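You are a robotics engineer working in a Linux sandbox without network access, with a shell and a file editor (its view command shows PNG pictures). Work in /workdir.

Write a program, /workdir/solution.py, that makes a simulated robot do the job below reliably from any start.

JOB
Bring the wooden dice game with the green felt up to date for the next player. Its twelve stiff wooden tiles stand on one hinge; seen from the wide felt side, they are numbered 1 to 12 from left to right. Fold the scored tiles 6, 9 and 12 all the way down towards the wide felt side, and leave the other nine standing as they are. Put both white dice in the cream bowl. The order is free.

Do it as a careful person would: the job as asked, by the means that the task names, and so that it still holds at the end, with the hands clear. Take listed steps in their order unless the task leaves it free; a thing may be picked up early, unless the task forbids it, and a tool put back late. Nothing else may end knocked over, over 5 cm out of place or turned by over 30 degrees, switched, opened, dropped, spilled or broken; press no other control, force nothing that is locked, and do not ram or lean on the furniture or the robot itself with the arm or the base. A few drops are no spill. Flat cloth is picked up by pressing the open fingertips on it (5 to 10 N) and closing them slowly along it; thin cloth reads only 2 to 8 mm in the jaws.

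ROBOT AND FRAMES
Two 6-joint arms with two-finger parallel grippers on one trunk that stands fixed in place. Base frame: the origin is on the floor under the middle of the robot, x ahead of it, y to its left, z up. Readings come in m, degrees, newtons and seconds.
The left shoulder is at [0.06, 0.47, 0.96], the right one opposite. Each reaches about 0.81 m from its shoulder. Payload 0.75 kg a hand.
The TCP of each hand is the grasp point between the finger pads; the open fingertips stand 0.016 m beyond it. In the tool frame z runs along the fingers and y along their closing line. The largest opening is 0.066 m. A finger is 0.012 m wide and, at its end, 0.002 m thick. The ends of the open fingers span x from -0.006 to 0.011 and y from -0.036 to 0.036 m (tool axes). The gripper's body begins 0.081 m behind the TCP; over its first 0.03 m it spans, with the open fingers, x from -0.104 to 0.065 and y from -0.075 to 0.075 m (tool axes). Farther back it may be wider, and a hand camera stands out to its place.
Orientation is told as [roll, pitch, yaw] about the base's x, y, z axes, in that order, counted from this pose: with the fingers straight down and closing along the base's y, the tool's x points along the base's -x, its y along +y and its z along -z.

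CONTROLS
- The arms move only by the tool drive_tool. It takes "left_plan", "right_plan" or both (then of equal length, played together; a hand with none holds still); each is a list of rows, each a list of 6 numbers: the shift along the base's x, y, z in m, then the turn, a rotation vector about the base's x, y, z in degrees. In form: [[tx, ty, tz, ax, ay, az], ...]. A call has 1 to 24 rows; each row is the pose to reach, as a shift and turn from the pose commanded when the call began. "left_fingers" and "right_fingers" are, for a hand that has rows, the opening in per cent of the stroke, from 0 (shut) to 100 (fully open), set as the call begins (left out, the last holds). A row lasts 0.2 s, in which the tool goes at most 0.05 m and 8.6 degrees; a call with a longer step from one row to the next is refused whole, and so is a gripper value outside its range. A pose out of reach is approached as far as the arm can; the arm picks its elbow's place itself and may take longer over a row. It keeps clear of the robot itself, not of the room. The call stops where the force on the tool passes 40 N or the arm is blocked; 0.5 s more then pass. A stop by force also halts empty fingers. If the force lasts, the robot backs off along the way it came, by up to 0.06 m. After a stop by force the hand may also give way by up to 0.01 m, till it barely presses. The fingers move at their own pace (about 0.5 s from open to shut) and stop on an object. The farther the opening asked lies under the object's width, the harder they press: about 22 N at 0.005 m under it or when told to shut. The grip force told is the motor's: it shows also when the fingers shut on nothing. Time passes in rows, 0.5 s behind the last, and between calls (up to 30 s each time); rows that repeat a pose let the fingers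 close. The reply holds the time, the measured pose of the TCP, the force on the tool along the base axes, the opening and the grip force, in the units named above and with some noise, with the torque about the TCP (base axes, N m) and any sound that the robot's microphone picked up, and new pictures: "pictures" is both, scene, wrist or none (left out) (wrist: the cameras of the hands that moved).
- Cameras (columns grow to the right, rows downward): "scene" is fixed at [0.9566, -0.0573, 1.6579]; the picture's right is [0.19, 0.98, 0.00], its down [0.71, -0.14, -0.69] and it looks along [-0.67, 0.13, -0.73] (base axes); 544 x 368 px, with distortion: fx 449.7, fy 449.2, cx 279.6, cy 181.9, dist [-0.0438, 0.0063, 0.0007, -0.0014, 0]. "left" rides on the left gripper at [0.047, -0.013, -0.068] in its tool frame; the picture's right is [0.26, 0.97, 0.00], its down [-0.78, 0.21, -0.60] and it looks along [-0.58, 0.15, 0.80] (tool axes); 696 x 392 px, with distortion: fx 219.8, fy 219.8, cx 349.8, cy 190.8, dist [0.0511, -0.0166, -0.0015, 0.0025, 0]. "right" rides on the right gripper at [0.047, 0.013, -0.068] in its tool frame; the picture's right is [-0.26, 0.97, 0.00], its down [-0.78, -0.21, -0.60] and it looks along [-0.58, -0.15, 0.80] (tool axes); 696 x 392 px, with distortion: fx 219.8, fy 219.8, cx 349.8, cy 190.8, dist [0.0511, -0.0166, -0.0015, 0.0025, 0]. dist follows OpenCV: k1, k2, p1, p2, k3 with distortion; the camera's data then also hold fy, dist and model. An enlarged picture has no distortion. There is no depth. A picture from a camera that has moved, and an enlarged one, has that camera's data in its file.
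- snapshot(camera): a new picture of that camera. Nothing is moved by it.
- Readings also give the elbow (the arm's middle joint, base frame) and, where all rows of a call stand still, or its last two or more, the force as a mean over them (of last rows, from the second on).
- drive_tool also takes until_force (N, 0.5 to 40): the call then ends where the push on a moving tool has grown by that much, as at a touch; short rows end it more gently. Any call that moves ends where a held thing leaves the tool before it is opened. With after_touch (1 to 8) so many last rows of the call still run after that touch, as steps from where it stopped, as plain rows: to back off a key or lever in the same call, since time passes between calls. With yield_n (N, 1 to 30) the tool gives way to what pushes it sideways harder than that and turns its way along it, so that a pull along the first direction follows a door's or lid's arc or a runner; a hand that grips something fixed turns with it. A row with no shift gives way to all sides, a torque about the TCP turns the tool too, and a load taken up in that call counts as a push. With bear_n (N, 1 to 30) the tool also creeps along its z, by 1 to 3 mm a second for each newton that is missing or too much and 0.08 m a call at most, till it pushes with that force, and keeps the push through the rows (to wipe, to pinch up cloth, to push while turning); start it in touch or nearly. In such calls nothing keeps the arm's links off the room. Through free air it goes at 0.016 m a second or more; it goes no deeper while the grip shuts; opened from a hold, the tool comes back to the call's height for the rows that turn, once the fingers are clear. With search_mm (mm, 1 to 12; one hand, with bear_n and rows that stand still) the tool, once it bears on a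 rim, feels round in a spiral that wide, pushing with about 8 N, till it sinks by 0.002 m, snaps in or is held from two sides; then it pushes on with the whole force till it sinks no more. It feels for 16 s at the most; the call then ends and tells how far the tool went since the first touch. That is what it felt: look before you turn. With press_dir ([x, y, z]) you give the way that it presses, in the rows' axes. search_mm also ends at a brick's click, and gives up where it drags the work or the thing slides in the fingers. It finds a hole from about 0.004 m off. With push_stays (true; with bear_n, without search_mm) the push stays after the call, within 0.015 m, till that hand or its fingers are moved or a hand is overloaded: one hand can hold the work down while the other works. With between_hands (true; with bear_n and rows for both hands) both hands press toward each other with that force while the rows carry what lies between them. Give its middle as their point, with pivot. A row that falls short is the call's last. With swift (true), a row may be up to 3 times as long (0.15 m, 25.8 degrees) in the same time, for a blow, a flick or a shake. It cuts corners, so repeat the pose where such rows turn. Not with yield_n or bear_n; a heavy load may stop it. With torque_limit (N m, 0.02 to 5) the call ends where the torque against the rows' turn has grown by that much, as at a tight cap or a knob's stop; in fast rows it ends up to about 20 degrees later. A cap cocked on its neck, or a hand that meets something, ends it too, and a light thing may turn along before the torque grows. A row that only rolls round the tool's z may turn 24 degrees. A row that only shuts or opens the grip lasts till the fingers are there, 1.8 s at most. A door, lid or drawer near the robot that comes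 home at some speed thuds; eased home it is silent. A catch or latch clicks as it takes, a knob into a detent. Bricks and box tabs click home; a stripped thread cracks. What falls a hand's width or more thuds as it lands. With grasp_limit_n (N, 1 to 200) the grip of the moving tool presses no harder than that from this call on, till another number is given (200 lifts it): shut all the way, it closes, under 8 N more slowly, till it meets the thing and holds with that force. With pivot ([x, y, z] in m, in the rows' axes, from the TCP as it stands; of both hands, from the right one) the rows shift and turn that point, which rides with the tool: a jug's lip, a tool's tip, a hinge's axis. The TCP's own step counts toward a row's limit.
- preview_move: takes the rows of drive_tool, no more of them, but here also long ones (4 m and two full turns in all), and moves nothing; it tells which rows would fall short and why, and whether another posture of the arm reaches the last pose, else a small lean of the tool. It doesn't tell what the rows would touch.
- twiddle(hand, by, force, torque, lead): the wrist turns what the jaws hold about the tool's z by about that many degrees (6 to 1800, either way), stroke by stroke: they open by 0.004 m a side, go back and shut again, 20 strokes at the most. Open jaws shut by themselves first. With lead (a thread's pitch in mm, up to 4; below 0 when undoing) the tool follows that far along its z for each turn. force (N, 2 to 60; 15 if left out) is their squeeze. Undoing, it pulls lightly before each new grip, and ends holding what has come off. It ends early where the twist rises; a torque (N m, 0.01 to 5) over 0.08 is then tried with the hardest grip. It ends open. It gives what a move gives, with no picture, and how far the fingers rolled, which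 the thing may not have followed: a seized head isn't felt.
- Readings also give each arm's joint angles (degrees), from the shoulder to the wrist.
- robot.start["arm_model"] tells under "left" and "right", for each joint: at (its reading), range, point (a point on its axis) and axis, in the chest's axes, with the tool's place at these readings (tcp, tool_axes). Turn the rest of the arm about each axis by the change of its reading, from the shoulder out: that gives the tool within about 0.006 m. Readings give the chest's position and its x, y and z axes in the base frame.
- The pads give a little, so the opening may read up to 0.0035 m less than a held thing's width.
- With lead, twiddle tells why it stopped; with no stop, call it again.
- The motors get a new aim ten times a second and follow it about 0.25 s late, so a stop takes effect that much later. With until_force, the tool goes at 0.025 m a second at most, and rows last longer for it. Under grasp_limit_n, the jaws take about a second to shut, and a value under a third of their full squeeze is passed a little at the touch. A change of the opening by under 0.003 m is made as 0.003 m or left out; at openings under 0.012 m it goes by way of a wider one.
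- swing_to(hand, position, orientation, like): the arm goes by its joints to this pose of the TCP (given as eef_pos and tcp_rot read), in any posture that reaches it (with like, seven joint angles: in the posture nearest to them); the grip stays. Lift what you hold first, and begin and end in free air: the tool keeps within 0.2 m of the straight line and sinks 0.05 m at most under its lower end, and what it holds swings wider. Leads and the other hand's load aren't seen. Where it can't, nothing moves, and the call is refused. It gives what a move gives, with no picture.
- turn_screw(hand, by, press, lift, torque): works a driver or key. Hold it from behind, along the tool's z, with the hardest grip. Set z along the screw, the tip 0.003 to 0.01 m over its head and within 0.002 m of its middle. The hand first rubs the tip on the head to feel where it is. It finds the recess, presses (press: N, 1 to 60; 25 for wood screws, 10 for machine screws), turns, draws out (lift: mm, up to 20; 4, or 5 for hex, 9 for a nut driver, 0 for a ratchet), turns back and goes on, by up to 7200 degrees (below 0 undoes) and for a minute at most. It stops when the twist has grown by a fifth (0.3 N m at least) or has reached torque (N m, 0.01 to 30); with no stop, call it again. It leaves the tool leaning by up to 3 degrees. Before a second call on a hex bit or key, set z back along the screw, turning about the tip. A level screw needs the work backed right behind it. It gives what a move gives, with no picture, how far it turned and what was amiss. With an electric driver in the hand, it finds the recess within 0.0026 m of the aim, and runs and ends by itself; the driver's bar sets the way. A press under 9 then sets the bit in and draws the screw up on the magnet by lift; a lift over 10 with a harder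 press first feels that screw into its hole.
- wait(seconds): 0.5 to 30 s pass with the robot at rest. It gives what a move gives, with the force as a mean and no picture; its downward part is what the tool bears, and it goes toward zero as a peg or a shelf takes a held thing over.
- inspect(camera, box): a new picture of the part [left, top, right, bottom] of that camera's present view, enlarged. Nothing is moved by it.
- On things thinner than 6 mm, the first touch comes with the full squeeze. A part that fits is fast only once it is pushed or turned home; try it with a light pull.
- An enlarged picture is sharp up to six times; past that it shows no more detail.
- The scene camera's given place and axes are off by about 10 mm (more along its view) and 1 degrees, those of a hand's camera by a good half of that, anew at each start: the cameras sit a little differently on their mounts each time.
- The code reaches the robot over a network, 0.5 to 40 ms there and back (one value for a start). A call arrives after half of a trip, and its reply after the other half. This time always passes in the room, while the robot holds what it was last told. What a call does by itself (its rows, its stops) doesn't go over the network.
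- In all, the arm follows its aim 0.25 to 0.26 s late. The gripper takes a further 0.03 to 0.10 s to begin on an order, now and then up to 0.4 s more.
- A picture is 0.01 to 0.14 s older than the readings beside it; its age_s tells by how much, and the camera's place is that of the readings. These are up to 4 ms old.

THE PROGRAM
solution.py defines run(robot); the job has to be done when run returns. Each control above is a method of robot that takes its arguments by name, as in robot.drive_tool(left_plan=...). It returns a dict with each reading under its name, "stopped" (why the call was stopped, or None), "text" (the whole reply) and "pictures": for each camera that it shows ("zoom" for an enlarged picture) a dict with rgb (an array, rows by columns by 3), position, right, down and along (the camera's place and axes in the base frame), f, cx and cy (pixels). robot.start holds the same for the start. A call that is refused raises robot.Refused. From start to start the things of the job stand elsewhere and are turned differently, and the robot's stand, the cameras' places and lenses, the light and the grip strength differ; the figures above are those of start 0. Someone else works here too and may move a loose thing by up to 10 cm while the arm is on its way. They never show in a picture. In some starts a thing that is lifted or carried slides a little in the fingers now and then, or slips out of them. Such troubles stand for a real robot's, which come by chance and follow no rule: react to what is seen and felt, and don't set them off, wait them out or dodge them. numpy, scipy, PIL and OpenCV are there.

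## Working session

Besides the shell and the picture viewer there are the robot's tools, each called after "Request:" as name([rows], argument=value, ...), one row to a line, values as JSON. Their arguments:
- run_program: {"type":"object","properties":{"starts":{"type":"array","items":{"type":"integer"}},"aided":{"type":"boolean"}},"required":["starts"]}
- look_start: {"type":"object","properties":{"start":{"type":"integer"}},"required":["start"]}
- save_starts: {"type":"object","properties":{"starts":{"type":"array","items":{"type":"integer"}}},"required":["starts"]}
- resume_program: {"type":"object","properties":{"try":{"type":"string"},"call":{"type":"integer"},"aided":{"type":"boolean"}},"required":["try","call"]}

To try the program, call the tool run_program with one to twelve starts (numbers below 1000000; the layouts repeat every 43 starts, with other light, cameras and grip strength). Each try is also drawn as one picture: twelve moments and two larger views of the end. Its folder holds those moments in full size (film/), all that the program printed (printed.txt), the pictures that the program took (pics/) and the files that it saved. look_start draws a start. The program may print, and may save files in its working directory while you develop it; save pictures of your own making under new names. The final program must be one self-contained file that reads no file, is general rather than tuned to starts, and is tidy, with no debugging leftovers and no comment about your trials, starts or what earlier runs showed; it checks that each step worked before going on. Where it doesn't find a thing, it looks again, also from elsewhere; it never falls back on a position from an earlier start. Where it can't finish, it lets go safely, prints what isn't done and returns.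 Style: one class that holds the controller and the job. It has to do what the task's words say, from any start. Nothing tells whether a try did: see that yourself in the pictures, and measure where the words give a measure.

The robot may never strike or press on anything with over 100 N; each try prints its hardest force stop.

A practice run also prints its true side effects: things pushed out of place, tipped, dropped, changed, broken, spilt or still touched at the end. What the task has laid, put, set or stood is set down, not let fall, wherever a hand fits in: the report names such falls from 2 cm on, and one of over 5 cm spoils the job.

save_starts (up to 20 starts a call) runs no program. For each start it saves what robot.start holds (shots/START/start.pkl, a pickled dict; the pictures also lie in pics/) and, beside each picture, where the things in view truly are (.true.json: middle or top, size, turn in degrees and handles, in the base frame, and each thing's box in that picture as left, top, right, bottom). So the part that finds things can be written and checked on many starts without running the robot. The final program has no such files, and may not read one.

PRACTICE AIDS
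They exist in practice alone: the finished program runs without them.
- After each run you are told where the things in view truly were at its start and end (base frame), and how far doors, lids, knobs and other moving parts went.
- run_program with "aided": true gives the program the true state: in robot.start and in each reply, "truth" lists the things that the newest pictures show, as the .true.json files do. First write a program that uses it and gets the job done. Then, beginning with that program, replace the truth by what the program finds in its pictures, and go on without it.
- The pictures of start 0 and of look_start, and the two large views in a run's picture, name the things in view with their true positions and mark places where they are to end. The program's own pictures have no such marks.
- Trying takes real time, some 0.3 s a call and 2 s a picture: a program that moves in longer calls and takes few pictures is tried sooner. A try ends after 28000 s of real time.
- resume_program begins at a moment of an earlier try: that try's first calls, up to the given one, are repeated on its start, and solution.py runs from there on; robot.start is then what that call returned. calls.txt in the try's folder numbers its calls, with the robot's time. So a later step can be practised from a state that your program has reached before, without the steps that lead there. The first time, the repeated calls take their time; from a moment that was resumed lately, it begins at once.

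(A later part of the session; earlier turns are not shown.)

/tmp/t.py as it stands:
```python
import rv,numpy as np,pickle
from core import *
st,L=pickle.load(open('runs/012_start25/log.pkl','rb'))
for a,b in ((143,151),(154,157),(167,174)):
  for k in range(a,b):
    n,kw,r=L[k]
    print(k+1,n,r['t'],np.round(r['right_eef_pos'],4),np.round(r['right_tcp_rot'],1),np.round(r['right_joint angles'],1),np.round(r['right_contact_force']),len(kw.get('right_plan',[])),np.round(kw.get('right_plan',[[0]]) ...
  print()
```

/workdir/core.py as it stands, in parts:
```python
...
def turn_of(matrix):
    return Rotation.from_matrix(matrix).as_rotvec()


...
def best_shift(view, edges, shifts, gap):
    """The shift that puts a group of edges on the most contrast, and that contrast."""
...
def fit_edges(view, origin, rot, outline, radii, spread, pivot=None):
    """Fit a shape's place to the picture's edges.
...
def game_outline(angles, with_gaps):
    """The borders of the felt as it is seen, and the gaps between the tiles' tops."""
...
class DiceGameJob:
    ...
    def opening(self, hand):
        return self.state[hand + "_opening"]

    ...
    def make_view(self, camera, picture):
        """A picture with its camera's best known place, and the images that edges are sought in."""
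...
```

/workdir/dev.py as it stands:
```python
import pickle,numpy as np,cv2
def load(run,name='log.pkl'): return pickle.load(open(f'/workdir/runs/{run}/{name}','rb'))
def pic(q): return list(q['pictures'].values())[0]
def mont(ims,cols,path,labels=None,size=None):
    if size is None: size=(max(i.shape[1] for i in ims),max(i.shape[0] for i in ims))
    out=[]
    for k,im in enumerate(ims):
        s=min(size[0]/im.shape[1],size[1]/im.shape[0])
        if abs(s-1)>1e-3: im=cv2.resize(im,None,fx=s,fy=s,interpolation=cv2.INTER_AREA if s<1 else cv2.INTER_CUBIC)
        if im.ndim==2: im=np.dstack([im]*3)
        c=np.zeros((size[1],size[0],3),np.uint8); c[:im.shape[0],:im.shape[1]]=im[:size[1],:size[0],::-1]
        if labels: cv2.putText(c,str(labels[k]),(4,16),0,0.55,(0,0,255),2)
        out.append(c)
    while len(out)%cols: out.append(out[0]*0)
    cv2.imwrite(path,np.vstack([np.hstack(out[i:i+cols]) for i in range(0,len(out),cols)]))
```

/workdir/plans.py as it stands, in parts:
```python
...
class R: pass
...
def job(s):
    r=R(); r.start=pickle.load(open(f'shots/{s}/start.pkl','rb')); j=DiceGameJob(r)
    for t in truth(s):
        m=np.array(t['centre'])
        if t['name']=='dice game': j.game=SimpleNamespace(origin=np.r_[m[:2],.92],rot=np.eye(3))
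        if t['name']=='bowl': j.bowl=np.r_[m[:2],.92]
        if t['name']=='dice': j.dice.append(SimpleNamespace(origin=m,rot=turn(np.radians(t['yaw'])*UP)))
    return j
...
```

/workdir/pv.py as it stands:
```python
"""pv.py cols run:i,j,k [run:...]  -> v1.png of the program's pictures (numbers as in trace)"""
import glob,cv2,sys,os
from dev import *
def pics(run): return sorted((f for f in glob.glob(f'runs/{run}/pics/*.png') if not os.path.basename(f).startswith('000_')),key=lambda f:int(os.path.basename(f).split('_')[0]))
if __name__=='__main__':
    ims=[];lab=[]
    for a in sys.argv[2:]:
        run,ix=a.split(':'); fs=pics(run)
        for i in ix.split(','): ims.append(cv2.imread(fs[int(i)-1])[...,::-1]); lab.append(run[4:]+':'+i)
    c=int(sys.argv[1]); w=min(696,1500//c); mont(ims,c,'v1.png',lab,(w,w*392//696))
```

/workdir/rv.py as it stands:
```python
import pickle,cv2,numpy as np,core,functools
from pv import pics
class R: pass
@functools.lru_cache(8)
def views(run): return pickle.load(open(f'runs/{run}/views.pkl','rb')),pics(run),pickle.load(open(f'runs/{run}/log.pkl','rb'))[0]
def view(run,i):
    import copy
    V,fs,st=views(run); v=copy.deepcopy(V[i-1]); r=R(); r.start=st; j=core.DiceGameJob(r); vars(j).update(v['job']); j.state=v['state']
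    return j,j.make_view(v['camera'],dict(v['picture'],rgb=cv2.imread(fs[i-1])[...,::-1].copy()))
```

View /workdir/v1.png

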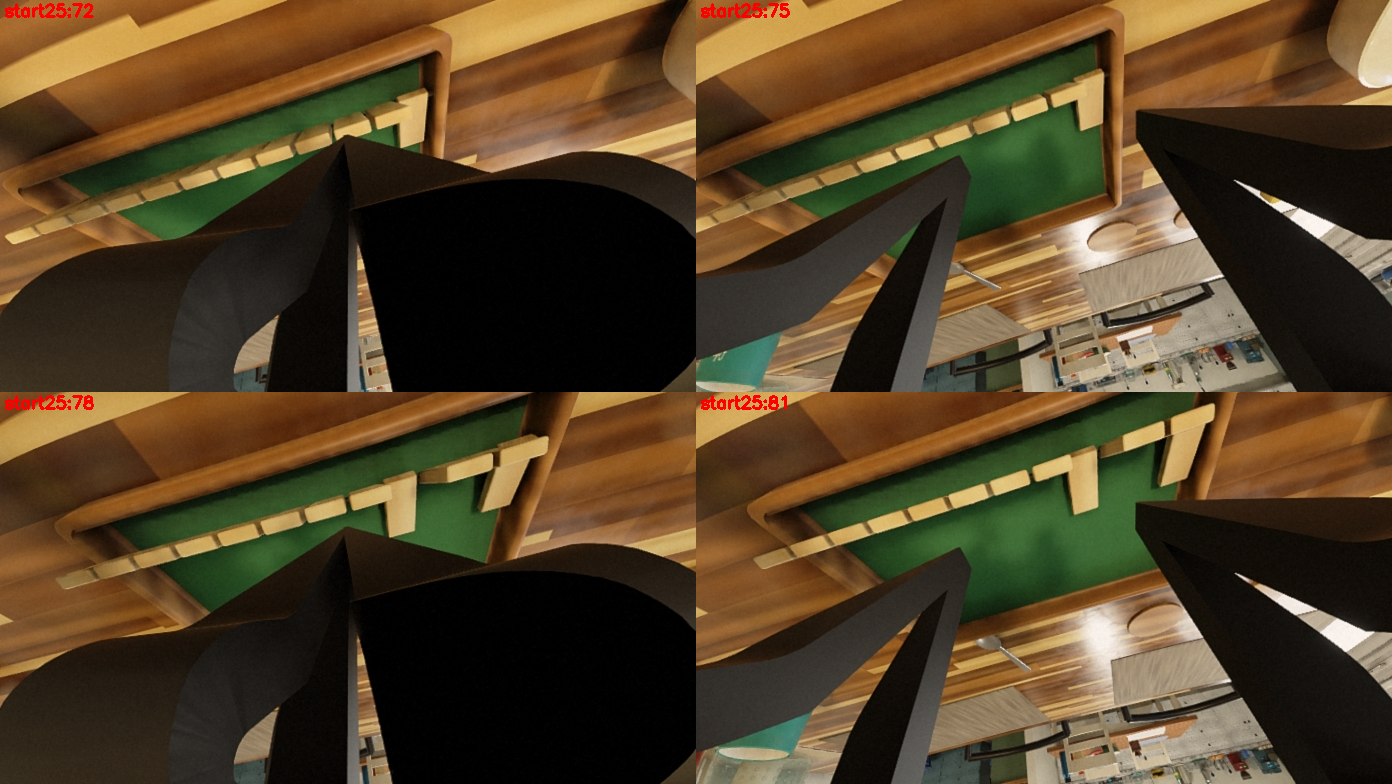

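```bash
cd /workdir && sed -i "s/    print(k+1,n,r\['t'\]/    if 't' not in r: print(k+1,n,list(r),[(np.round(p['position'],4),np.round(p['along'],3),p['age_s']) for c,p in r.get('pictures',{}).items()]); continue\n    print(k+1,n,r['t']/" /tmp/t.py; ./py /tmp/t.py; sed -n 145,150p runs/012_start25/calls.txt | cut -c1-250
```

```text
144 drive_tool 227.7 [ 0.5359 -0.0854  0.9967] [ -5.6 -28.2   2.4] [ 46.4  45.6   0.   35.8 -23.6  82.2  45.2] [-22. -22.  -9.] 3 [ 0.013 -0.001 -0.004] []
145 drive_tool 228.6 [ 0.545  -0.0875  0.9904] [ -5.7 -28.1   2.4] [ 45.6  47.8   0.   32.9 -23.3  82.7  44.2] [-22. -21.  -8.] 2 [ 0.008 -0.001 -0.006] []
146 drive_tool 229.8 [ 0.5438 -0.0894  1.0017] [ -7.9 -26.2   3.1] [ 45.6  55.5   0.   15.4 -23.4  94.3  39.4] [10. 12. -2.] 3 [-0.003 -0.002  0.038] []
147 drive_tool 230.5 [ 0.5436 -0.0892  1.0313] [ -5.2 -28.9   1.9] [ 45.6  53.5   0.   14.  -23.5  94.1  39.5] [1. 0. 1.] 2 [-0.001  0.     0.027] []
148 drive_tool 232.0 [ 0.4881 -0.1447  1.0816] [  4.2 -14.2  -0.3] [39.4 30.4  0.  43.  -5.7 93.  38.2] [ 3.  4. -6.] 5 [-0.058 -0.058  0.067] []
149 snapshot ['stopped', 'taken', 'pictures'] [(array([ 0.4256, -0.1366,  1.1359]), array([ 0.758, -0.096, -0.645]), 0.07)]
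150 snapshot ['stopped', 'taken', 'pictures'] [(array([1.0885, 0.1597, 1.5787]), array([-0.787, -0.103, -0.608]), 0.08)]
151 drive_tool 234.0 [ 0.4877 -0.1449  1.0846] [  4.4 -14.2  -0.3] [39.3 30.3  0.  42.4 -5.5 93.4 38. ] [ 0.  0. -9.] 4 [0. 0. 0.] []

155 drive_tool 239.3 [ 0.4885 -0.1451  1.0688] [  3.6 -12.8  -0.5] [39.1 31.   0.  44.2 -5.3 92.6 38.4] [-18. -15.  -9.] 7 [-0.01   0.125 -0.076] []
156 snapshot ['stopped', 'taken', 'pictures'] [(array([ 0.4273, -0.1364,  1.125 ]), array([ 0.742, -0.106, -0.662]), 0.07)]
157 drive_tool 240.8 [ 0.5072 -0.1714  1.0549] [  0.3 -13.7   0.5] [36.6 30.7  0.  47.5 -7.7 90.5 35.1] [21. 15. 10.] 2 [ 0.017 -0.032 -0.001] []

168 drive_tool 251.6 [ 0.5458 -0.1697  0.9845] [  1.3 -10.7   1.3] [33.3 40.1  0.  44.2 -4.5 86.  31.8] [-24. -15.  -7.] 2 [ 0.008 -0.001 -0.007] []
169 drive_tool 252.7 [ 0.5497 -0.1678  1.0296] [  1.8 -11.7   1.1] [33.3 44.3  0.  27.9 -4.7 97.  31. ] [-4. -2.  1.] 3 [0.    0.    0.041] []
170 drive_tool 253.7 [ 0.5416 -0.1744  1.0489] [  1.3 -11.1   0.9] [ 33.2  43.9   0.   24.6  -4.9 101.4  30.8] [ 0.  0. -9.] 2 [-0.011 -0.007  0.045] []
171 drive_tool 254.8 [ 0.5039 -0.2091  1.0707] [  0.1 -11.5   1.5] [32.7 26.6  0.  51.  -5.8 92.6 30.4] [21. 14. 10.] 3 [-0.037 -0.036  0.018] []
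172 snapshot ['stopped', 'taken', 'pictures'] [(array([ 0.4441, -0.1984,  1.1274]), array([ 0.73 , -0.13 , -0.671]), 0.078)]
173 snapshot ['stopped', 'taken', 'pictures'] [(array([1.0885, 0.1597, 1.5787]), array([-0.787, -0.103, -0.608]), 0.101)]
174 drive_tool 256.8 [ 0.5045 -0.2106  1.0737] [  0.  -11.8   1.4] [32.6 26.4  0.  50.6 -6.1 92.8 30.3] [-3. -2. -8.] 4 [0. 0. 0.] []

145 228.6 s drive_tool
146 229.8 s drive_tool
147 230.5 s drive_tool
148 232.0 s drive_tool
149 232.0 s snapshot
150 232.2 s snapshot
```

```bash
cd /workdir && cat > solution.py <<'EOF'
import numpy as np, cv2
def run(robot):
    ims=[]
    for k in range(4):
        p=robot.snapshot(camera='right')['pictures']['right']; ims.append(p['rgb'])
        r=robot.wait(seconds=0.5)
        print(np.round(p['position'],4),np.round(p['along'],3),p['age_s'],r['t'],r['right_joint angles'])
    cv2.imwrite('m.png',np.vstack([np.hstack(ims[:2]),np.hstack(ims[2:])])[...,::-1])
    g=[cv2.cvtColor(i,cv2.COLOR_RGB2GRAY)[:130,200:520].astype(np.float32) for i in ims]
    print([np.round(cv2.phaseCorrelate(g[-1],x)[0],1) for x in g])
EOF
```

```text
(no output)
```

Request:
resume_program(try="012_start25", call=148)

```text
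start 25: the program ran to its end; ended at 236 s after 8 calls; force stops 0; side effects: none; picture: runs/013_start25/film.png
truly, at the start (base frame, m): number twelve tile middle [0.508, -0.09, 0.967], turned to -0.0 degrees (shut 0.0, open 120.0); number nine tile middle [0.508, -0.168, 0.967], turned to -0.0 degrees (shut 0.0, open 120.0); number six tile middle [0.508, -0.246, 0.967], turned to -0.0 degrees (shut 0.0, open 120.0); dice middle [0.425, -0.118, 0.928], turned -156.0 degrees; bowl middle [0.53, 0.18, 0.951], turned 0.0 degrees; dice middle [0.458, 0.051, 0.928], turned 21.0 degrees; number eight tile middle [0.508, -0.194, 0.967], turned to -0.0 degrees (shut 0.0, open 120.0); number seven tile middle [0.508, -0.22, 0.967], turned to -0.0 degrees (shut 0.0, open 120.0); number ten tile middle [0.508, -0.142, 0.967], turned to -0.0 degrees (shut 0.0, open 120.0); number five tile middle [0.508, -0.272, 0.967], turned to -0.0 degrees (shut 0.0, open 120.0); number eleven tile middle [0.508, -0.116, 0.967], turned to -0.0 degrees (shut 0.0, open 120.0); number four tile middle [0.508, -0.298, 0.967], turned to -0.0 degrees (shut 0.0, open 120.0); number three tile middle [0.508, -0.324, 0.967], turned to -0.0 degrees (shut 0.0, open 120.0); number two tile middle [0.508, -0.35, 0.967], turned to -0.0 degrees (shut 0.0, open 120.0); number one tile middle [0.508, -0.376, 0.967], turned to -0.0 degrees (shut 0.0, open 120.0); dice game middle [0.585, -0.233, 0.937], turned 90.0 degrees
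truly, at the end (base frame, m): number twelve tile middle [0.535, -0.09, 0.944], turned to 120.0 degrees (shut 0.0, open 120.0); number nine tile middle [0.508, -0.168, 0.967], turned to -0.0 degrees (shut 0.0, open 120.0); number six tile middle [0.508, -0.246, 0.967], turned to -0.0 degrees (shut 0.0, open 120.0); dice middle [0.425, -0.118, 0.928], turned -156.0 degrees; bowl middle [0.53, 0.18, 0.951], turned 0.0 degrees; dice middle [0.458, 0.051, 0.928], turned 21.0 degrees; number ten tile middle [0.508, -0.142, 0.967], turned to -0.0 degrees (shut 0.0, open 120.0); number eleven tile middle [0.508, -0.116, 0.967], turned to -0.0 degrees (shut 0.0, open 120.0); number eight tile middle [0.508, -0.194, 0.967], turned to -0.0 degrees (shut 0.0, open 120.0); number seven tile middle [0.508, -0.22, 0.967], turned to -0.0 degrees (shut 0.0, open 120.0); number five tile middle [0.508, -0.272, 0.967], turned to -0.0 degrees (shut 0.0, open 120.0); number four tile middle [0.508, -0.298, 0.967], turned to -0.0 degrees (shut 0.0, open 120.0); dice game middle [0.585, -0.233, 0.937], turned 90.0 degrees; number three tile middle [0.508, -0.324, 0.967], turned to -0.0 degrees (shut 0.0, open 120.0); number two tile middle [0.508, -0.35, 0.967], turned to -0.0 degrees (shut 0.0, open 120.0); number one tile middle [0.508, -0.376, 0.967], turned to -0.0 degrees (shut 0.0, open 120.0)
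truly, parts that move: number twelve tile turns from 0 (shut) to 120 (open) degrees: -0 at the start, -0 to 120 on the way, 120 at the end; number nine tile turns from 0 (shut) to 120 (open) degrees: -0 at the start, -0 to -0 on the way, -0 at the end; number six tile turns from 0 (shut) to 120 (open) degrees: -0 at the start, -0 to -0 on the way, -0 at the end; number eight tile turns from 0 (shut) to 120 (open) degrees: -0 at the start, -0 to -0 on the way, -0 at the end; number seven tile turns from 0 (shut) to 120 (open) degrees: -0 at the start, -0 to -0 on the way, -0 at the end; number ten tile turns from 0 (shut) to 120 (open) degrees: -0 at the start, -0 to -0 on the way, -0 at the end; number five tile turns from 0 (shut) to 120 (open) degrees: -0 at the start, -0 to -0 on the way, -0 at the end; number eleven tile turns from 0 (shut) to 120 (open) degrees: -0 at the start, -0 to -0 on the way, -0 at the end
[ 0.4254 -0.1368  1.1358] [ 0.758 -0.097 -0.645] 0.07 233.0 [39.3, 30.3, 0.0, 42.9, -5.6, 93.1, 38.0]
[ 0.4255 -0.1369  1.1368] [ 0.759 -0.093 -0.644] 0.099 234.1 [39.3, 30.3, 0.0, 42.8, -5.6, 93.1, 38.0]
[ 0.4253 -0.137   1.1376] [ 0.759 -0.093 -0.644] 0.085 235.1 [39.3, 30.2, 0.0, 42.8, -5.6, 93.1, 38.0]
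[ 0.4255 -0.1372  1.1381] [ 0.76  -0.092 -0.643] 0.071 236.1 [39.3, 30.2, 0.0, 42.8, -5.6, 93.1, 38.0]
[array([-0.7,  0.8]), array([0.6, 1.5]), array([0.2, 0.9]), array([0. , 0.5])]
```

```bash
cd /workdir && python3 pv.py 2 012_start25:72 013_start25:1; ls runs/013_start25/pics | head; cat runs/013_start25/calls.txt | tail -12
```

```text
178_right.json
178_right.png
180_right.json
180_right.png
182_right.json
182_right.png
184_right.json
184_right.png
145 228.6 s drive_tool
146 229.8 s drive_tool
147 230.5 s drive_tool
148 232.0 s drive_tool
149 232.0 s snapshot
150 233.0 s wait
151 233.0 s snapshot
152 234.1 s wait
153 234.1 s snapshot
154 235.1 s wait
155 235.1 s snapshot
156 236.1 s wait
```

View /workdir/v1.png

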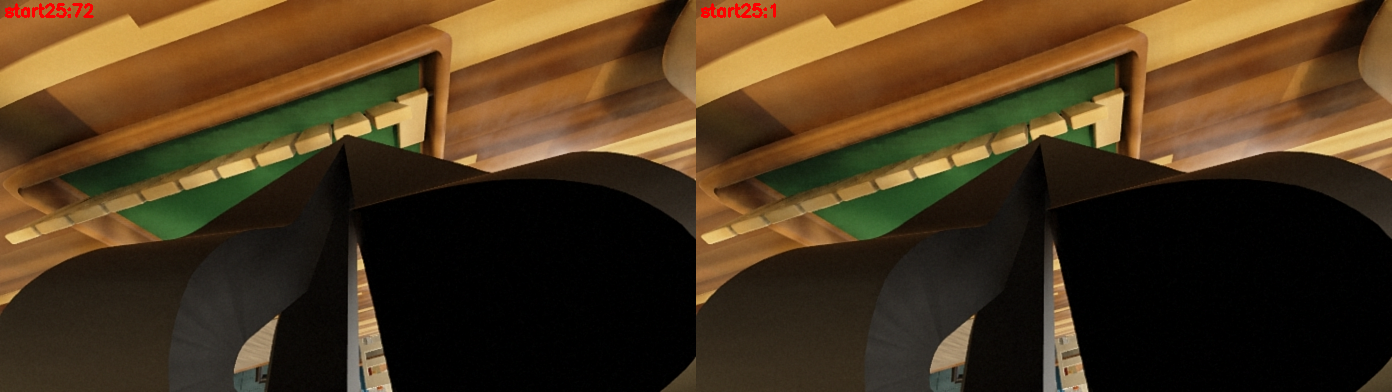

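```bash
cd /workdir && cat > tr.py <<'EOF'
"""tr.py run : true - read pose of the tip, from free fits of the game"""
import sys,rv,re,numpy as np
from core import *
from plans import job
np.set_printoptions(suppress=True,linewidth=200)
for run in sys.argv[1:]:
    G=job(int(run.split('start')[1])%43).game
    ids=[int(l.split()[0].split('/')[1]) for l in open(f'runs/{run}/trace.txt') if ' fit_game ' in l]
    print(run)
    for i in ids:
        j,v=rv.view(run,i)
        span=np.arange(-.03,.031,.003); shifts=np.stack(np.meshgrid(span,span,[0]),-1).reshape(-1,3)
        sh=best_shift(v,game_outline(j.angles,False)(v,G.origin,G.rot)[0],shifts,3)[0]
        sp=[.05,.05,.05,.2,.2,.2,1e-6]
        f=fit_edges(v,G.origin+sh,G.rot,game_outline(j.angles,False),(16,10,6),sp)
        for _ in range(2): f=fit_edges(v,*f.seen,game_outline(j.angles,True),(6,4,3,2,2),sp)
        at,ax=f.seen; R=G.rot@ax.T
        tip=G.origin+R@(v.pivot-at)
        print(i,v.camera[0],'sh %.2f'%f.share,'dpos',((tip-v.pivot)*1000).round(1),'drot',np.degrees(turn_of(R@v.bias)).round(1),'q',np.round(j.state[v.camera+'_joint angles']),'open %.0f'%(1000*j.opening(v.camera)),'lead',np.degrees(j.arm[v.camera].lead).round(1))
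EOF
./py tr.py 012_start25 012_start23 011_start11
```

```text
012_start25
4 r sh 0.99 dpos [-3.3  2.7  2.3] drot [5.7 0.  0.5] q [ 25.  25.   0.  40.   0. 102.  26.] open 66 lead [ 0.2 -1.   0.  -0.5 -0.1  0.2  0.1]
67 r sh 0.99 dpos [-4.1  3.4  1.1] drot [ 5.7  1.3 -0. ] q [39. 32.  0. 43. -5. 93. 38.] open 66 lead [-0.2  1.2  0.  -0.5  0.1  0.3 -0.1]
68 r sh 1.00 dpos [-3.4  4.8 -0.7] drot [ 5.9  0.5 -0.1] q [30. 28.  0. 47. -5. 98. 28.] open 66 lead [-0.2 -1.2  0.   0.5 -0.1  0.3 -0.1]
69 r sh 1.00 dpos [-1.2  4.5 -1.9] drot [ 6.  -0.3 -0.1] q [ 21.  26.   0.  50.  -6. 106.  20.] open 66 lead [-0.2 -1.1  0.   0.5 -0.1  0.3 -0.1]
70 r sh 0.99 dpos [-5.   1.4 -4.4] drot [5.2 2.2 0.7] q [ 48.  43.   0.  29. -23.  94.  42.] open 0 lead [ 0.2  1.2  0.  -0.5 -0.1  0.3  0.1]
71 r sh 0.96 dpos [-4.9  1.1 -5.6] drot [5.1 2.4 0.2] q [ 49.  40.   0.  41. -24.  85.  47.] open 0 lead [ 0.2 -1.2  0.   0.5 -0.1 -0.3  0.1]
72 r sh 0.96 dpos [-13.   -3.5 -24.8] drot [2.9 4.4 0. ] q [39. 30.  0. 43. -6. 93. 38.] open 0 lead [-0.2 -1.2  0.   0.5  0.1  0.3 -0.1]
74 r sh 0.98 dpos [-3.2  3.5  0.9] drot [5.7 0.2 0.6] q [ 27.  23.   0.  44.  -6. 101.  24.] open 66 lead [ 0.  -1.1  0.   0.5 -0.1 -0.   0.1]
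75 r sh 0.96 dpos [-4.2  2.6  1.2] drot [5.6 1.4 0. ] q [39. 31.  0. 44. -5. 93. 38.] open 66 lead [ 0.2  1.2  0.  -0.5  0.1 -0.3  0.1]
76 r sh 0.97 dpos [-4.1  3.1  0.2] drot [ 5.8  1.  -0.2] q [37. 31.  0. 47. -8. 90. 35.] open 0 lead [-0.2 -0.5  0.   0.5 -0.1 -0.3 -0.1]
77 r sh 0.96 dpos [-3.1  3.1  0.9] drot [ 5.8  1.3 -0.7] q [37. 30.  0. 55. -8. 85. 36.] open 0 lead [ 0.1 -1.2  0.   0.5 -0.1 -0.3  0.1]
78 r sh 0.93 dpos [-11.1  -0.5 -20. ] drot [ 4.1  3.6 -0.4] q [33. 27.  0. 51. -6. 93. 30.] open 0 lead [-0.2 -1.2  0.   0.5 -0.1 -0.3 -0.1]
80 r sh 0.96 dpos [-3.3  3.8  0.7] drot [5.6 0.3 0.6] q [27. 22.  0. 45. -6. 98. 25.] open 66 lead [-0.2 -1.1  0.  -0.5 -0.1  0.3 -0.1]
81 r sh 0.95 dpos [-3.4  3.3  1.7] drot [ 5.9  0.6 -0.3] q [32. 27.  0. 51. -5. 93. 31.] open 66 lead [ 0.2  1.2  0.   0.5  0.1 -0.3  0.1]
82 r sh 0.95 dpos [-3.   3.6 -2.1] drot [ 5.9  0.9 -0.1] q [ 29.  31.   0.  45.  -8. 102.  27.] open 0 lead [-0.2  1.2  0.  -0.5 -0.1  0.3 -0.1]
83 r sh 0.91 dpos [-2.8  4.1 -1.5] drot [ 5.9  0.6 -0.8] q [29. 29.  0. 55. -8. 95. 28.] open 0 lead [ 0.  -1.1  0.   0.5  0.  -0.3  0.1]
84 r sh 0.87 dpos [-2.2  3.8 -3.9] drot [ 5.8  0.7 -0.2] q [ 25.  25.   0.  51.  -6. 102.  22.] open 0 lead [-0.2 -1.1  0.   0.5  0.1 -0.3 -0.1]
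012_start23
4 r sh 1.00 dpos [ 2.2  2.1 -1.7] drot [-1.5 -1.9 -0.8] q [28. 21.  0. 48.  0. 96. 28.] open 66 lead [ 0.2  1.1  0.  -0.5 -0.1  0.3 -0.1]
37 r sh 0.99 dpos [ 2.7  3.1 -3.7] drot [-1.5 -2.  -0.6] q [36. 31.  0. 42.  3. 95. 36.] open 66 lead [-0.2 -1.2  0.   0.   0.1  0.3 -0. ]
38 r sh 0.99 dpos [ 2.7  1.9 -2.8] drot [-1.7 -1.9 -0.6] q [27. 25.  0. 51.  3. 96. 27.] open 66 lead [-0.2 -1.1  0.   0.5 -0.1  0.3 -0.1]
39 r sh 0.99 dpos [ 2.5  1.1 -3. ] drot [-2.  -1.6 -0.6] q [ 18.  25.   0.  51.   3. 105.  19.] open 66 lead [-0.2  0.5  0.   0.  -0.1  0.3 -0.1]
40 r sh 0.98 dpos [ 2.5  4.1 -0. ] drot [-0.9 -2.5 -0.4] q [ 46.  40.   0.  31. -13.  93.  43.] open 0 lead [ 0.1  1.2  0.  -0.5  0.1  0.3  0.1]
41 r sh 0.99 dpos [ 2.1  3.9 -0.8] drot [-1.  -2.6 -0.1] q [43. 36.  0. 44. -7. 84. 43.] open 0 lead [-0.2 -1.2  0.   0.5  0.1 -0.3  0. ]
42 r sh 0.95 dpos [ 2.2  3.2 -2.6] drot [-1.3 -2.3 -0.7] q [36. 32.  0. 40.  2. 97. 38.] open 0 lead [-0.2 -1.2  0.   0.5  0.1  0.3 -0.1]
43 r sh 0.96 dpos [ 2.   2.6 -2.6] drot [-1.5 -2.2 -0.7] q [32. 32.  0. 43.  4. 96. 33.] open 0 lead [-0.2  1.2  0.   0.5  0.1 -0.2 -0.1]
44 r sh 0.96 dpos [ 2.9  2.2 -3.1] drot [-1.5 -2.  -0.3] q [33. 31.  0. 52.  3. 89. 32.] open 0 lead [ 0.2 -1.2  0.   0.5 -0.1 -0.3 -0.1]
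45 r sh 0.93 dpos [ 2.2  2.1 -2.8] drot [-1.6 -2.1 -0.7] q [30. 29.  0. 46.  2. 99. 30.] open 0 lead [-0.1  1.2  0.   0.5 -0.1  0.1 -0.1]
46 r sh 0.93 dpos [ 2.6  1.7 -3.1] drot [-1.8 -1.7 -0.6] q [ 26.  30.   0.  46.   2. 103.  26.] open 0 lead [-0.2  1.1  0.   0.4 -0.1  0.3 -0.1]
47 r sh 0.92 dpos [ 2.6  1.3 -3. ] drot [-1.9 -1.9 -0.3] q [26. 28.  0. 55.  1. 96. 26.] open 0 lead [-0.1 -1.1  0.   0.5 -0.1 -0.3 -0.1]
48 r sh 0.89 dpos [ 2.8  1.2 -2.9] drot [-1.9 -1.6 -0.6] q [ 22.  23.   0.  54.   3. 100.  22.] open 0 lead [-0.2 -1.1  0.   0.5  0.1 -0.3 -0.1]
011_start11
4 r sh 0.99 dpos [ 3.2 -1.7 -4.3] drot [-2.3 -0.4  0.6] q [28. 22.  0. 45. -0. 97. 28.] open 66 lead [ 0.2 -0.4  0.  -0.6 -0.1  0.3  0.1]
39 r sh 0.99 dpos [ 4.1 -2.  -4.7] drot [-2.4 -0.7  0.9] q [37. 31.  0. 43.  2. 89. 38.] open 66 lead [-0.2 -1.4  0.   0.6 -0.1 -0.3 -0. ]
40 r sh 0.99 dpos [ 3.8 -1.8 -4.7] drot [-2.3 -0.3  1. ] q [28. 29.  0. 44.  3. 98. 29.] open 66 lead [-0.2 -1.3  0.   0.6 -0.1  0.3 -0.1]
41 r sh 0.99 dpos [ 2.4 -1.3 -3.7] drot [-2.2 -0.1  1. ] q [19. 24.  0. 52.  2. 99. 21.] open 66 lead [-0.2 -1.2  0.   0.6 -0.1  0.3 -0.1]
42 r sh 0.99 dpos [ 4.4 -2.2 -3.3] drot [-2.5 -0.8  0.6] q [ 44.  40.   0.  33. -10.  84.  44.] open 0 lead [-0.2  1.5  0.  -0.6  0.1  0.3 -0.1]
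43 r sh 0.97 dpos [ 5.  -2.3 -2.8] drot [-2.5 -0.8  0.7] q [ 47.  40.   0.  36. -17.  83.  47.] open 0 lead [ 0.1 -1.5  0.  -0.6  0.1  0.3  0.1]
44 r sh 0.98 dpos [ 3.6 -2.4 -4.4] drot [-2.4 -1.   0.9] q [37. 30.  0. 45.  3. 88. 38.] open 0 lead [ 0.2 -1.4  0.   0.6  0.1 -0.3 -0.1]
45 r sh 0.97 dpos [ 4.3 -2.4 -3.1] drot [-2.4 -0.8  0.6] q [ 44.  42.   0.  28. -10.  88.  44.] open 0 lead [ 0.2  1.5  0.  -0.6 -0.1  0.3  0.1]
46 r sh 0.97 dpos [ 5.2 -2.4 -1. ] drot [-2.4 -0.9  0.8] q [ 47.  40.   0.  39. -17.  82.  47.] open 0 lead [ 0.1  1.5  0.  -0.6 -0.1  0.3  0.1]
47 r sh 0.94 dpos [ 4.1 -2.8 -4.7] drot [-2.4 -1.   0.9] q [37. 30.  0. 46.  3. 88. 38.] open 0 lead [ 0.1 -1.4  0.   0.6  0.1 -0.3 -0.1]
48 r sh 0.96 dpos [ 3.2 -2.3 -3.9] drot [-2.4 -0.6  0.9] q [34. 33.  0. 43.  1. 91. 35.] open 0 lead [-0.2  1.4  0.  -0.6 -0.1  0.3 -0.1]
49 r sh 0.94 dpos [ 3.9 -2.4 -4. ] drot [-2.4 -0.6  1.1] q [35. 31.  0. 52. -0. 83. 36.] open 0 lead [ 0.2 -1.4  0.   0.6 -0.1 -0.3  0.1]
50 r sh 0.95 dpos [ 3.2 -2.1 -4.1] drot [-2.4 -0.6  1. ] q [30. 28.  0. 48.  3. 92. 32.] open 0 lead [ 0.2  0.3  0.   0.6 -0.  -0.3 -0. ]
51 r sh 0.94 dpos [ 3.2 -1.6 -3.4] drot [-2.2 -0.2  1. ] q [27. 30.  0. 46.  0. 98. 28.] open 0 lead [-0.2  1.3  0.  -0.6 -0.1  0.3 -0.1]
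52 r sh 0.91 dpos [ 3.6 -2.5 -3.5] drot [-2.4 -0.1  1.2] q [27. 28.  0. 56. -1. 90. 29.] open 0 lead [ 0.2 -1.3  0.   0.6 -0.1 -0.3  0.1]
53 r sh 0.92 dpos [ 2.8 -1.9 -3.6] drot [-2.2 -0.1  1. ] q [ 22.  27.   0.  49.   2. 100.  24.] open 0 lead [-0.  -1.1  0.   0.6  0.1 -0.3 -0.1]
```

```bash
cd /workdir && cat > solution.py <<'EOF'
import numpy as np, cv2
def run(robot):
    def snap():
        p=robot.snapshot(camera='right')['pictures']['right']
        return cv2.cvtColor(p['rgb'],cv2.COLOR_RGB2GRAY)[20:130,250:480].astype(np.float32),np.array(p['position'])
    g0,p0=snap()
    Z=[0.]*6
    for name,rows in (('z1',[Z]),('z1',[Z]),('z4',[Z]*4),('z4',[Z]*4),('y',[[0,.01,0,0,0,0],Z,Z]),('y',[[0,.01,0,0,0,0],Z,Z])):
        r=robot.drive_tool(right_plan=rows); g,p=snap()
        print(name,np.round((p-p0)*1000,1),r['right_joint angles'],np.round(cv2.phaseCorrelate(g0,g)[0],1))
EOF
```

```text
(no output)
```

Request:
resume_program(try="012_start25", call=148)

```text
start 25: the program ran to its end; ended at 238 s after 13 calls; force stops 0; side effects: none; picture: runs/014_start25/film.png
truly, at the start (base frame, m): number twelve tile middle [0.508, -0.09, 0.967], turned to -0.0 degrees (shut 0.0, open 120.0); number nine tile middle [0.508, -0.168, 0.967], turned to -0.0 degrees (shut 0.0, open 120.0); number six tile middle [0.508, -0.246, 0.967], turned to -0.0 degrees (shut 0.0, open 120.0); dice middle [0.425, -0.118, 0.928], turned -156.0 degrees; bowl middle [0.53, 0.18, 0.951], turned 0.0 degrees; dice middle [0.458, 0.051, 0.928], turned 21.0 degrees; number eight tile middle [0.508, -0.194, 0.967], turned to -0.0 degrees (shut 0.0, open 120.0); number seven tile middle [0.508, -0.22, 0.967], turned to -0.0 degrees (shut 0.0, open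 120.0); number ten tile middle [0.508, -0.142, 0.967], turned to -0.0 degrees (shut 0.0, open 120.0); number five tile middle [0.508, -0.272, 0.967], turned to -0.0 degrees (shut 0.0, open 120.0); number eleven tile middle [0.508, -0.116, 0.967], turned to -0.0 degrees (shut 0.0, open 120.0); number four tile middle [0.508, -0.298, 0.967], turned to -0.0 degrees (shut 0.0, open 120.0); number three tile middle [0.508, -0.324, 0.967], turned to -0.0 degrees (shut 0.0, open 120.0); number two tile middle [0.508, -0.35, 0.967], turned to -0.0 degrees (shut 0.0, open 120.0); number one tile middle [0.508, -0.376, 0.967], turned to -0.0 degrees (shut 0.0, open 120.0); dice game middle [0.585, -0.233, 0.937], turned 90.0 degrees
truly, at the end (base frame, m): number twelve tile middle [0.535, -0.09, 0.944], turned to 120.0 degrees (shut 0.0, open 120.0); number nine tile middle [0.508, -0.168, 0.967], turned to -0.0 degrees (shut 0.0, open 120.0); number six tile middle [0.508, -0.246, 0.967], turned to -0.0 degrees (shut 0.0, open 120.0); dice middle [0.425, -0.118, 0.928], turned -156.0 degrees; bowl middle [0.53, 0.18, 0.951], turned 0.0 degrees; dice middle [0.458, 0.051, 0.928], turned 21.0 degrees; number ten tile middle [0.508, -0.142, 0.967], turned to -0.0 degrees (shut 0.0, open 120.0); number eleven tile middle [0.508, -0.116, 0.967], turned to -0.0 degrees (shut 0.0, open 120.0); number eight tile middle [0.508, -0.194, 0.967], turned to -0.0 degrees (shut 0.0, open 120.0); number seven tile middle [0.508, -0.22, 0.967], turned to -0.0 degrees (shut 0.0, open 120.0); number five tile middle [0.508, -0.272, 0.967], turned to -0.0 degrees (shut 0.0, open 120.0); number four tile middle [0.508, -0.298, 0.967], turned to -0.0 degrees (shut 0.0, open 120.0); dice game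 middle [0.585, -0.233, 0.937], turned 90.0 degrees; number three tile middle [0.508, -0.324, 0.967], turned to -0.0 degrees (shut 0.0, open 120.0); number two tile middle [0.508, -0.35, 0.967], turned to -0.0 degrees (shut 0.0, open 120.0); number one tile middle [0.508, -0.376, 0.967], turned to -0.0 degrees (shut 0.0, open 120.0)
truly, parts that move: number twelve tile turns from 0 (shut) to 120 (open) degrees: -0 at the start, -0 to 120 on the way, 120 at the end; number nine tile turns from 0 (shut) to 120 (open) degrees: -0 at the start, -0 to -0 on the way, -0 at the end; number six tile turns from 0 (shut) to 120 (open) degrees: -0 at the start, -0 to -0 on the way, -0 at the end; number eight tile turns from 0 (shut) to 120 (open) degrees: -0 at the start, -0 to -0 on the way, -0 at the end; number seven tile turns from 0 (shut) to 120 (open) degrees: -0 at the start, -0 to -0 on the way, -0 at the end; number ten tile turns from 0 (shut) to 120 (open) degrees: -0 at the start, -0 to -0 on the way, -0 at the end; number five tile turns from 0 (shut) to 120 (open) degrees: -0 at the start, -0 to -0 on the way, -0 at the end; number eleven tile turns from 0 (shut) to 120 (open) degrees: -0 at the start, -0 to -0 on the way, -0 at the end
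z1 [-0.2 -0.3 -1.2] [39.3, 30.4, 0.0, 43.3, -5.6, 93.0, 38.0] [-0.1  0.1]
z1 [ 0.2 -0.2  1.5] [39.3, 30.3, 0.0, 42.8, -5.6, 93.1, 38.0] [ 0.2 -0.2]
z4 [-0.1 -0.2  2.2] [39.3, 30.3, 0.0, 42.8, -5.6, 93.1, 38.0] [ 0.2 -0.2]
z4 [-0.2 -0.6  2.6] [39.3, 30.2, 0.0, 42.8, -5.6, 93.1, 38.0] [ 0.1 -0.1]
y [-1.1 -0.2  4.7] [39.4, 30.1, 0.0, 42.6, -5.6, 93.3, 38.1] [-0.5 -0.5]
y [-1.4 -0.1  5.6] [39.4, 30.0, 0.0, 42.4, -5.6, 93.3, 38.1] [-0.2 -0.9]
```

```bash
cd /workdir && cat > /tmp/t.py <<'EOF'
import numpy as np,pickle,glob
for d in sorted(glob.glob('runs/01[12]_*')):
    st,L=pickle.load(open(d+'/log.pkl','rb'))
    out=[]
    for k,(n,kw,r) in enumerate(L):
        if n=='drive_tool':
            for h in ('left','right'):
                if h+'_plan' in kw and r[h+'_joint angles'][3]<28: out.append('%d%s:%.0f'%(k+1,h[0],r[h+'_joint angles'][3]))
    print(d,' '.join(out))
EOF
./py /tmp/t.py; grep -n "steer" runs/012_start25/trace.txt | awk '{print}' | sed -n '/13[4-9]\/\|14[0-8]\//p' | cut -c1-100 | tail -16
```

```text
runs/011_start11 148r:15 162r:16 176r:17
runs/011_start17 5l:27 104l:25 124l:15 146r:18 147r:26
runs/011_start6 115r:27 116r:27 117r:25 128r:17 146r:14 163r:19
runs/012_start18 124r:23
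runs/012_start2 9r:25 37l:26 38l:24 42l:25 43l:21 105r:23 106r:26 121r:22
runs/012_start20 136r:18 137r:22 152r:24
runs/012_start23 73l:27 83l:16 84l:26 112r:15 113r:18 144r:25
runs/012_start25 146r:15 147r:14 169r:28 170r:25 192r:27
runs/012_start3 79r:28 85r:26
407:134/69       steer r [-6.0, 222.0, -16.0] miss [-0.4, 1.1, -3.5]
419:137/70       steer r [4.0, 5.0, -26.0] miss [-0.5, -1.1, -3.2]
429:139/71       steer r [-36.0, 1.0, -21.0] miss [-0.2, -0.5, 2.8]
431:140/71       steer r [9.0, 0.0, -5.0] miss [-0.1, -1.2, 0.7]
433:141/71       steer r [10.0, 1.0, -2.0] miss [0.0, 0.7, -0.7]
435:142/71       steer r [18.0, -1.0, 1.0] miss [0.1, -0.9, -1.0]
437:143/71       steer r [19.0, 1.0, 1.0] miss [-0.6, 0.5, -0.8]
439:144/71       steer r [13.0, -0.0, -4.0] miss [-0.2, 0.5, -0.9]
441:145/71       steer r [8.0, -1.0, -6.0] miss [0.9, -1.6, -0.2]
443:146/71       steer r [-0.0, 0.0, 40.0] miss [-1.7, -2.5, -29.0]
444:147/71       steer r [1.0, 2.0, 29.0] miss [-1.2, -1.6, 0.8]
447:148/71       steer r [-54.0, -54.0, 48.0] miss [-1.6, -1.3, 2.0]
```

```bash
cd /workdir && cat > /tmp/t.py <<'EOF'
import sys,rv,re,numpy as np,glob,json,cv2
from core import *
from plans import job
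np.set_printoptions(suppress=True,linewidth=200)
G=job(25).game
for f in sorted(glob.glob('runs/014_start25/pics/*.png')):
        j,v=rv.view('012_start25',72)
        p=json.load(open(f[:-3]+'json')); p['rgb']=cv2.imread(f)[...,::-1].copy(); v=j.make_view('right',p)
        span=np.arange(-.03,.031,.003); shifts=np.stack(np.meshgrid(span,span,[0]),-1).reshape(-1,3)
        sh=best_shift(v,game_outline(j.angles,False)(v,G.origin,G.rot)[0],shifts,3)[0]
        sp=[.05,.05,.05,.2,.2,.2,1e-6]
        f=fit_edges(v,G.origin+sh,G.rot,game_outline(j.angles,False),(16,10,6),sp)
        for _ in range(2): f=fit_edges(v,*f.seen,game_outline(j.angles,True),(6,4,3,2,2),sp)
        at,ax=f.seen; R=G.rot@ax.T
        tip=G.origin+R@(v.pivot-at)
        print('sh %.2f'%f.share,'true',tip.round(4),'read',v.pivot.round(4),'dpos',((tip-v.pivot)*1000).round(1),'drot',np.degrees(turn_of(R@v.bias)).round(1))
import pickle
for d in ('012_start25','012_start23','012_start2'):
    st,L=pickle.load(open('runs/'+d+'/log.pkl','rb')); last=st; out=[]
    for k,(n,kw,r) in enumerate(L):
        if n=='drive_tool':
            for h in ('left','right'):
                if h+'_fingers' in kw: out.append('%d:%.1f'%(k+1,1000*(r[h+'_eef_pos'][2]-last[h+'_eef_pos'][2])))
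            last=r
    print(d,' '.join(out))
EOF
./py /tmp/t.py
```

```text
sh 0.96 true [ 0.4774 -0.1467  1.0407] read [ 0.4902 -0.1434  1.0654] dpos [-12.8  -3.2 -24.7] drot [2.9 4.3 0. ]
sh 0.95 true [ 0.4837 -0.1413  1.062 ] read [ 0.4897 -0.1437  1.0639] dpos [-5.9  2.4 -1.9] drot [5.4 1.6 0.1]
sh 0.94 true [ 0.4855 -0.14    1.0682] read [ 0.4905 -0.1433  1.0669] dpos [-5.   3.3  1.2] drot [5.7 1.1 0.2]
sh 0.94 true [ 0.4855 -0.14    1.0689] read [ 0.4903 -0.1432  1.0677] dpos [-4.8  3.2  1.2] drot [5.7 1.1 0.2]
sh 0.95 true [ 0.4854 -0.1402  1.0698] read [ 0.4902 -0.1435  1.0682] dpos [-4.9  3.4  1.6] drot [5.7 1.1 0.2]
sh 0.95 true [ 0.4845 -0.14    1.0719] read [ 0.4894 -0.1431  1.0704] dpos [-5.   3.1  1.5] drot [5.7 1.1 0.2]
sh 0.95 true [ 0.4843 -0.1395  1.0731] read [ 0.4893 -0.1428  1.0714] dpos [-5.   3.4  1.7] drot [5.7 1.1 0.2]
012_start25 135:-0.9 151:3.0 158:0.4 174:3.0 180:-0.1
012_start23 23:2.9 32:-0.3 44:3.9 48:-1.6 58:0.4 68:0.2 82:-2.7 87:-0.4 100:-1.0
012_start2 19:1.2 28:0.4 40:2.0 43:-17.0 58:1.2 67:-2.0 79:-0.3 82:0.5 94:-0.2
```

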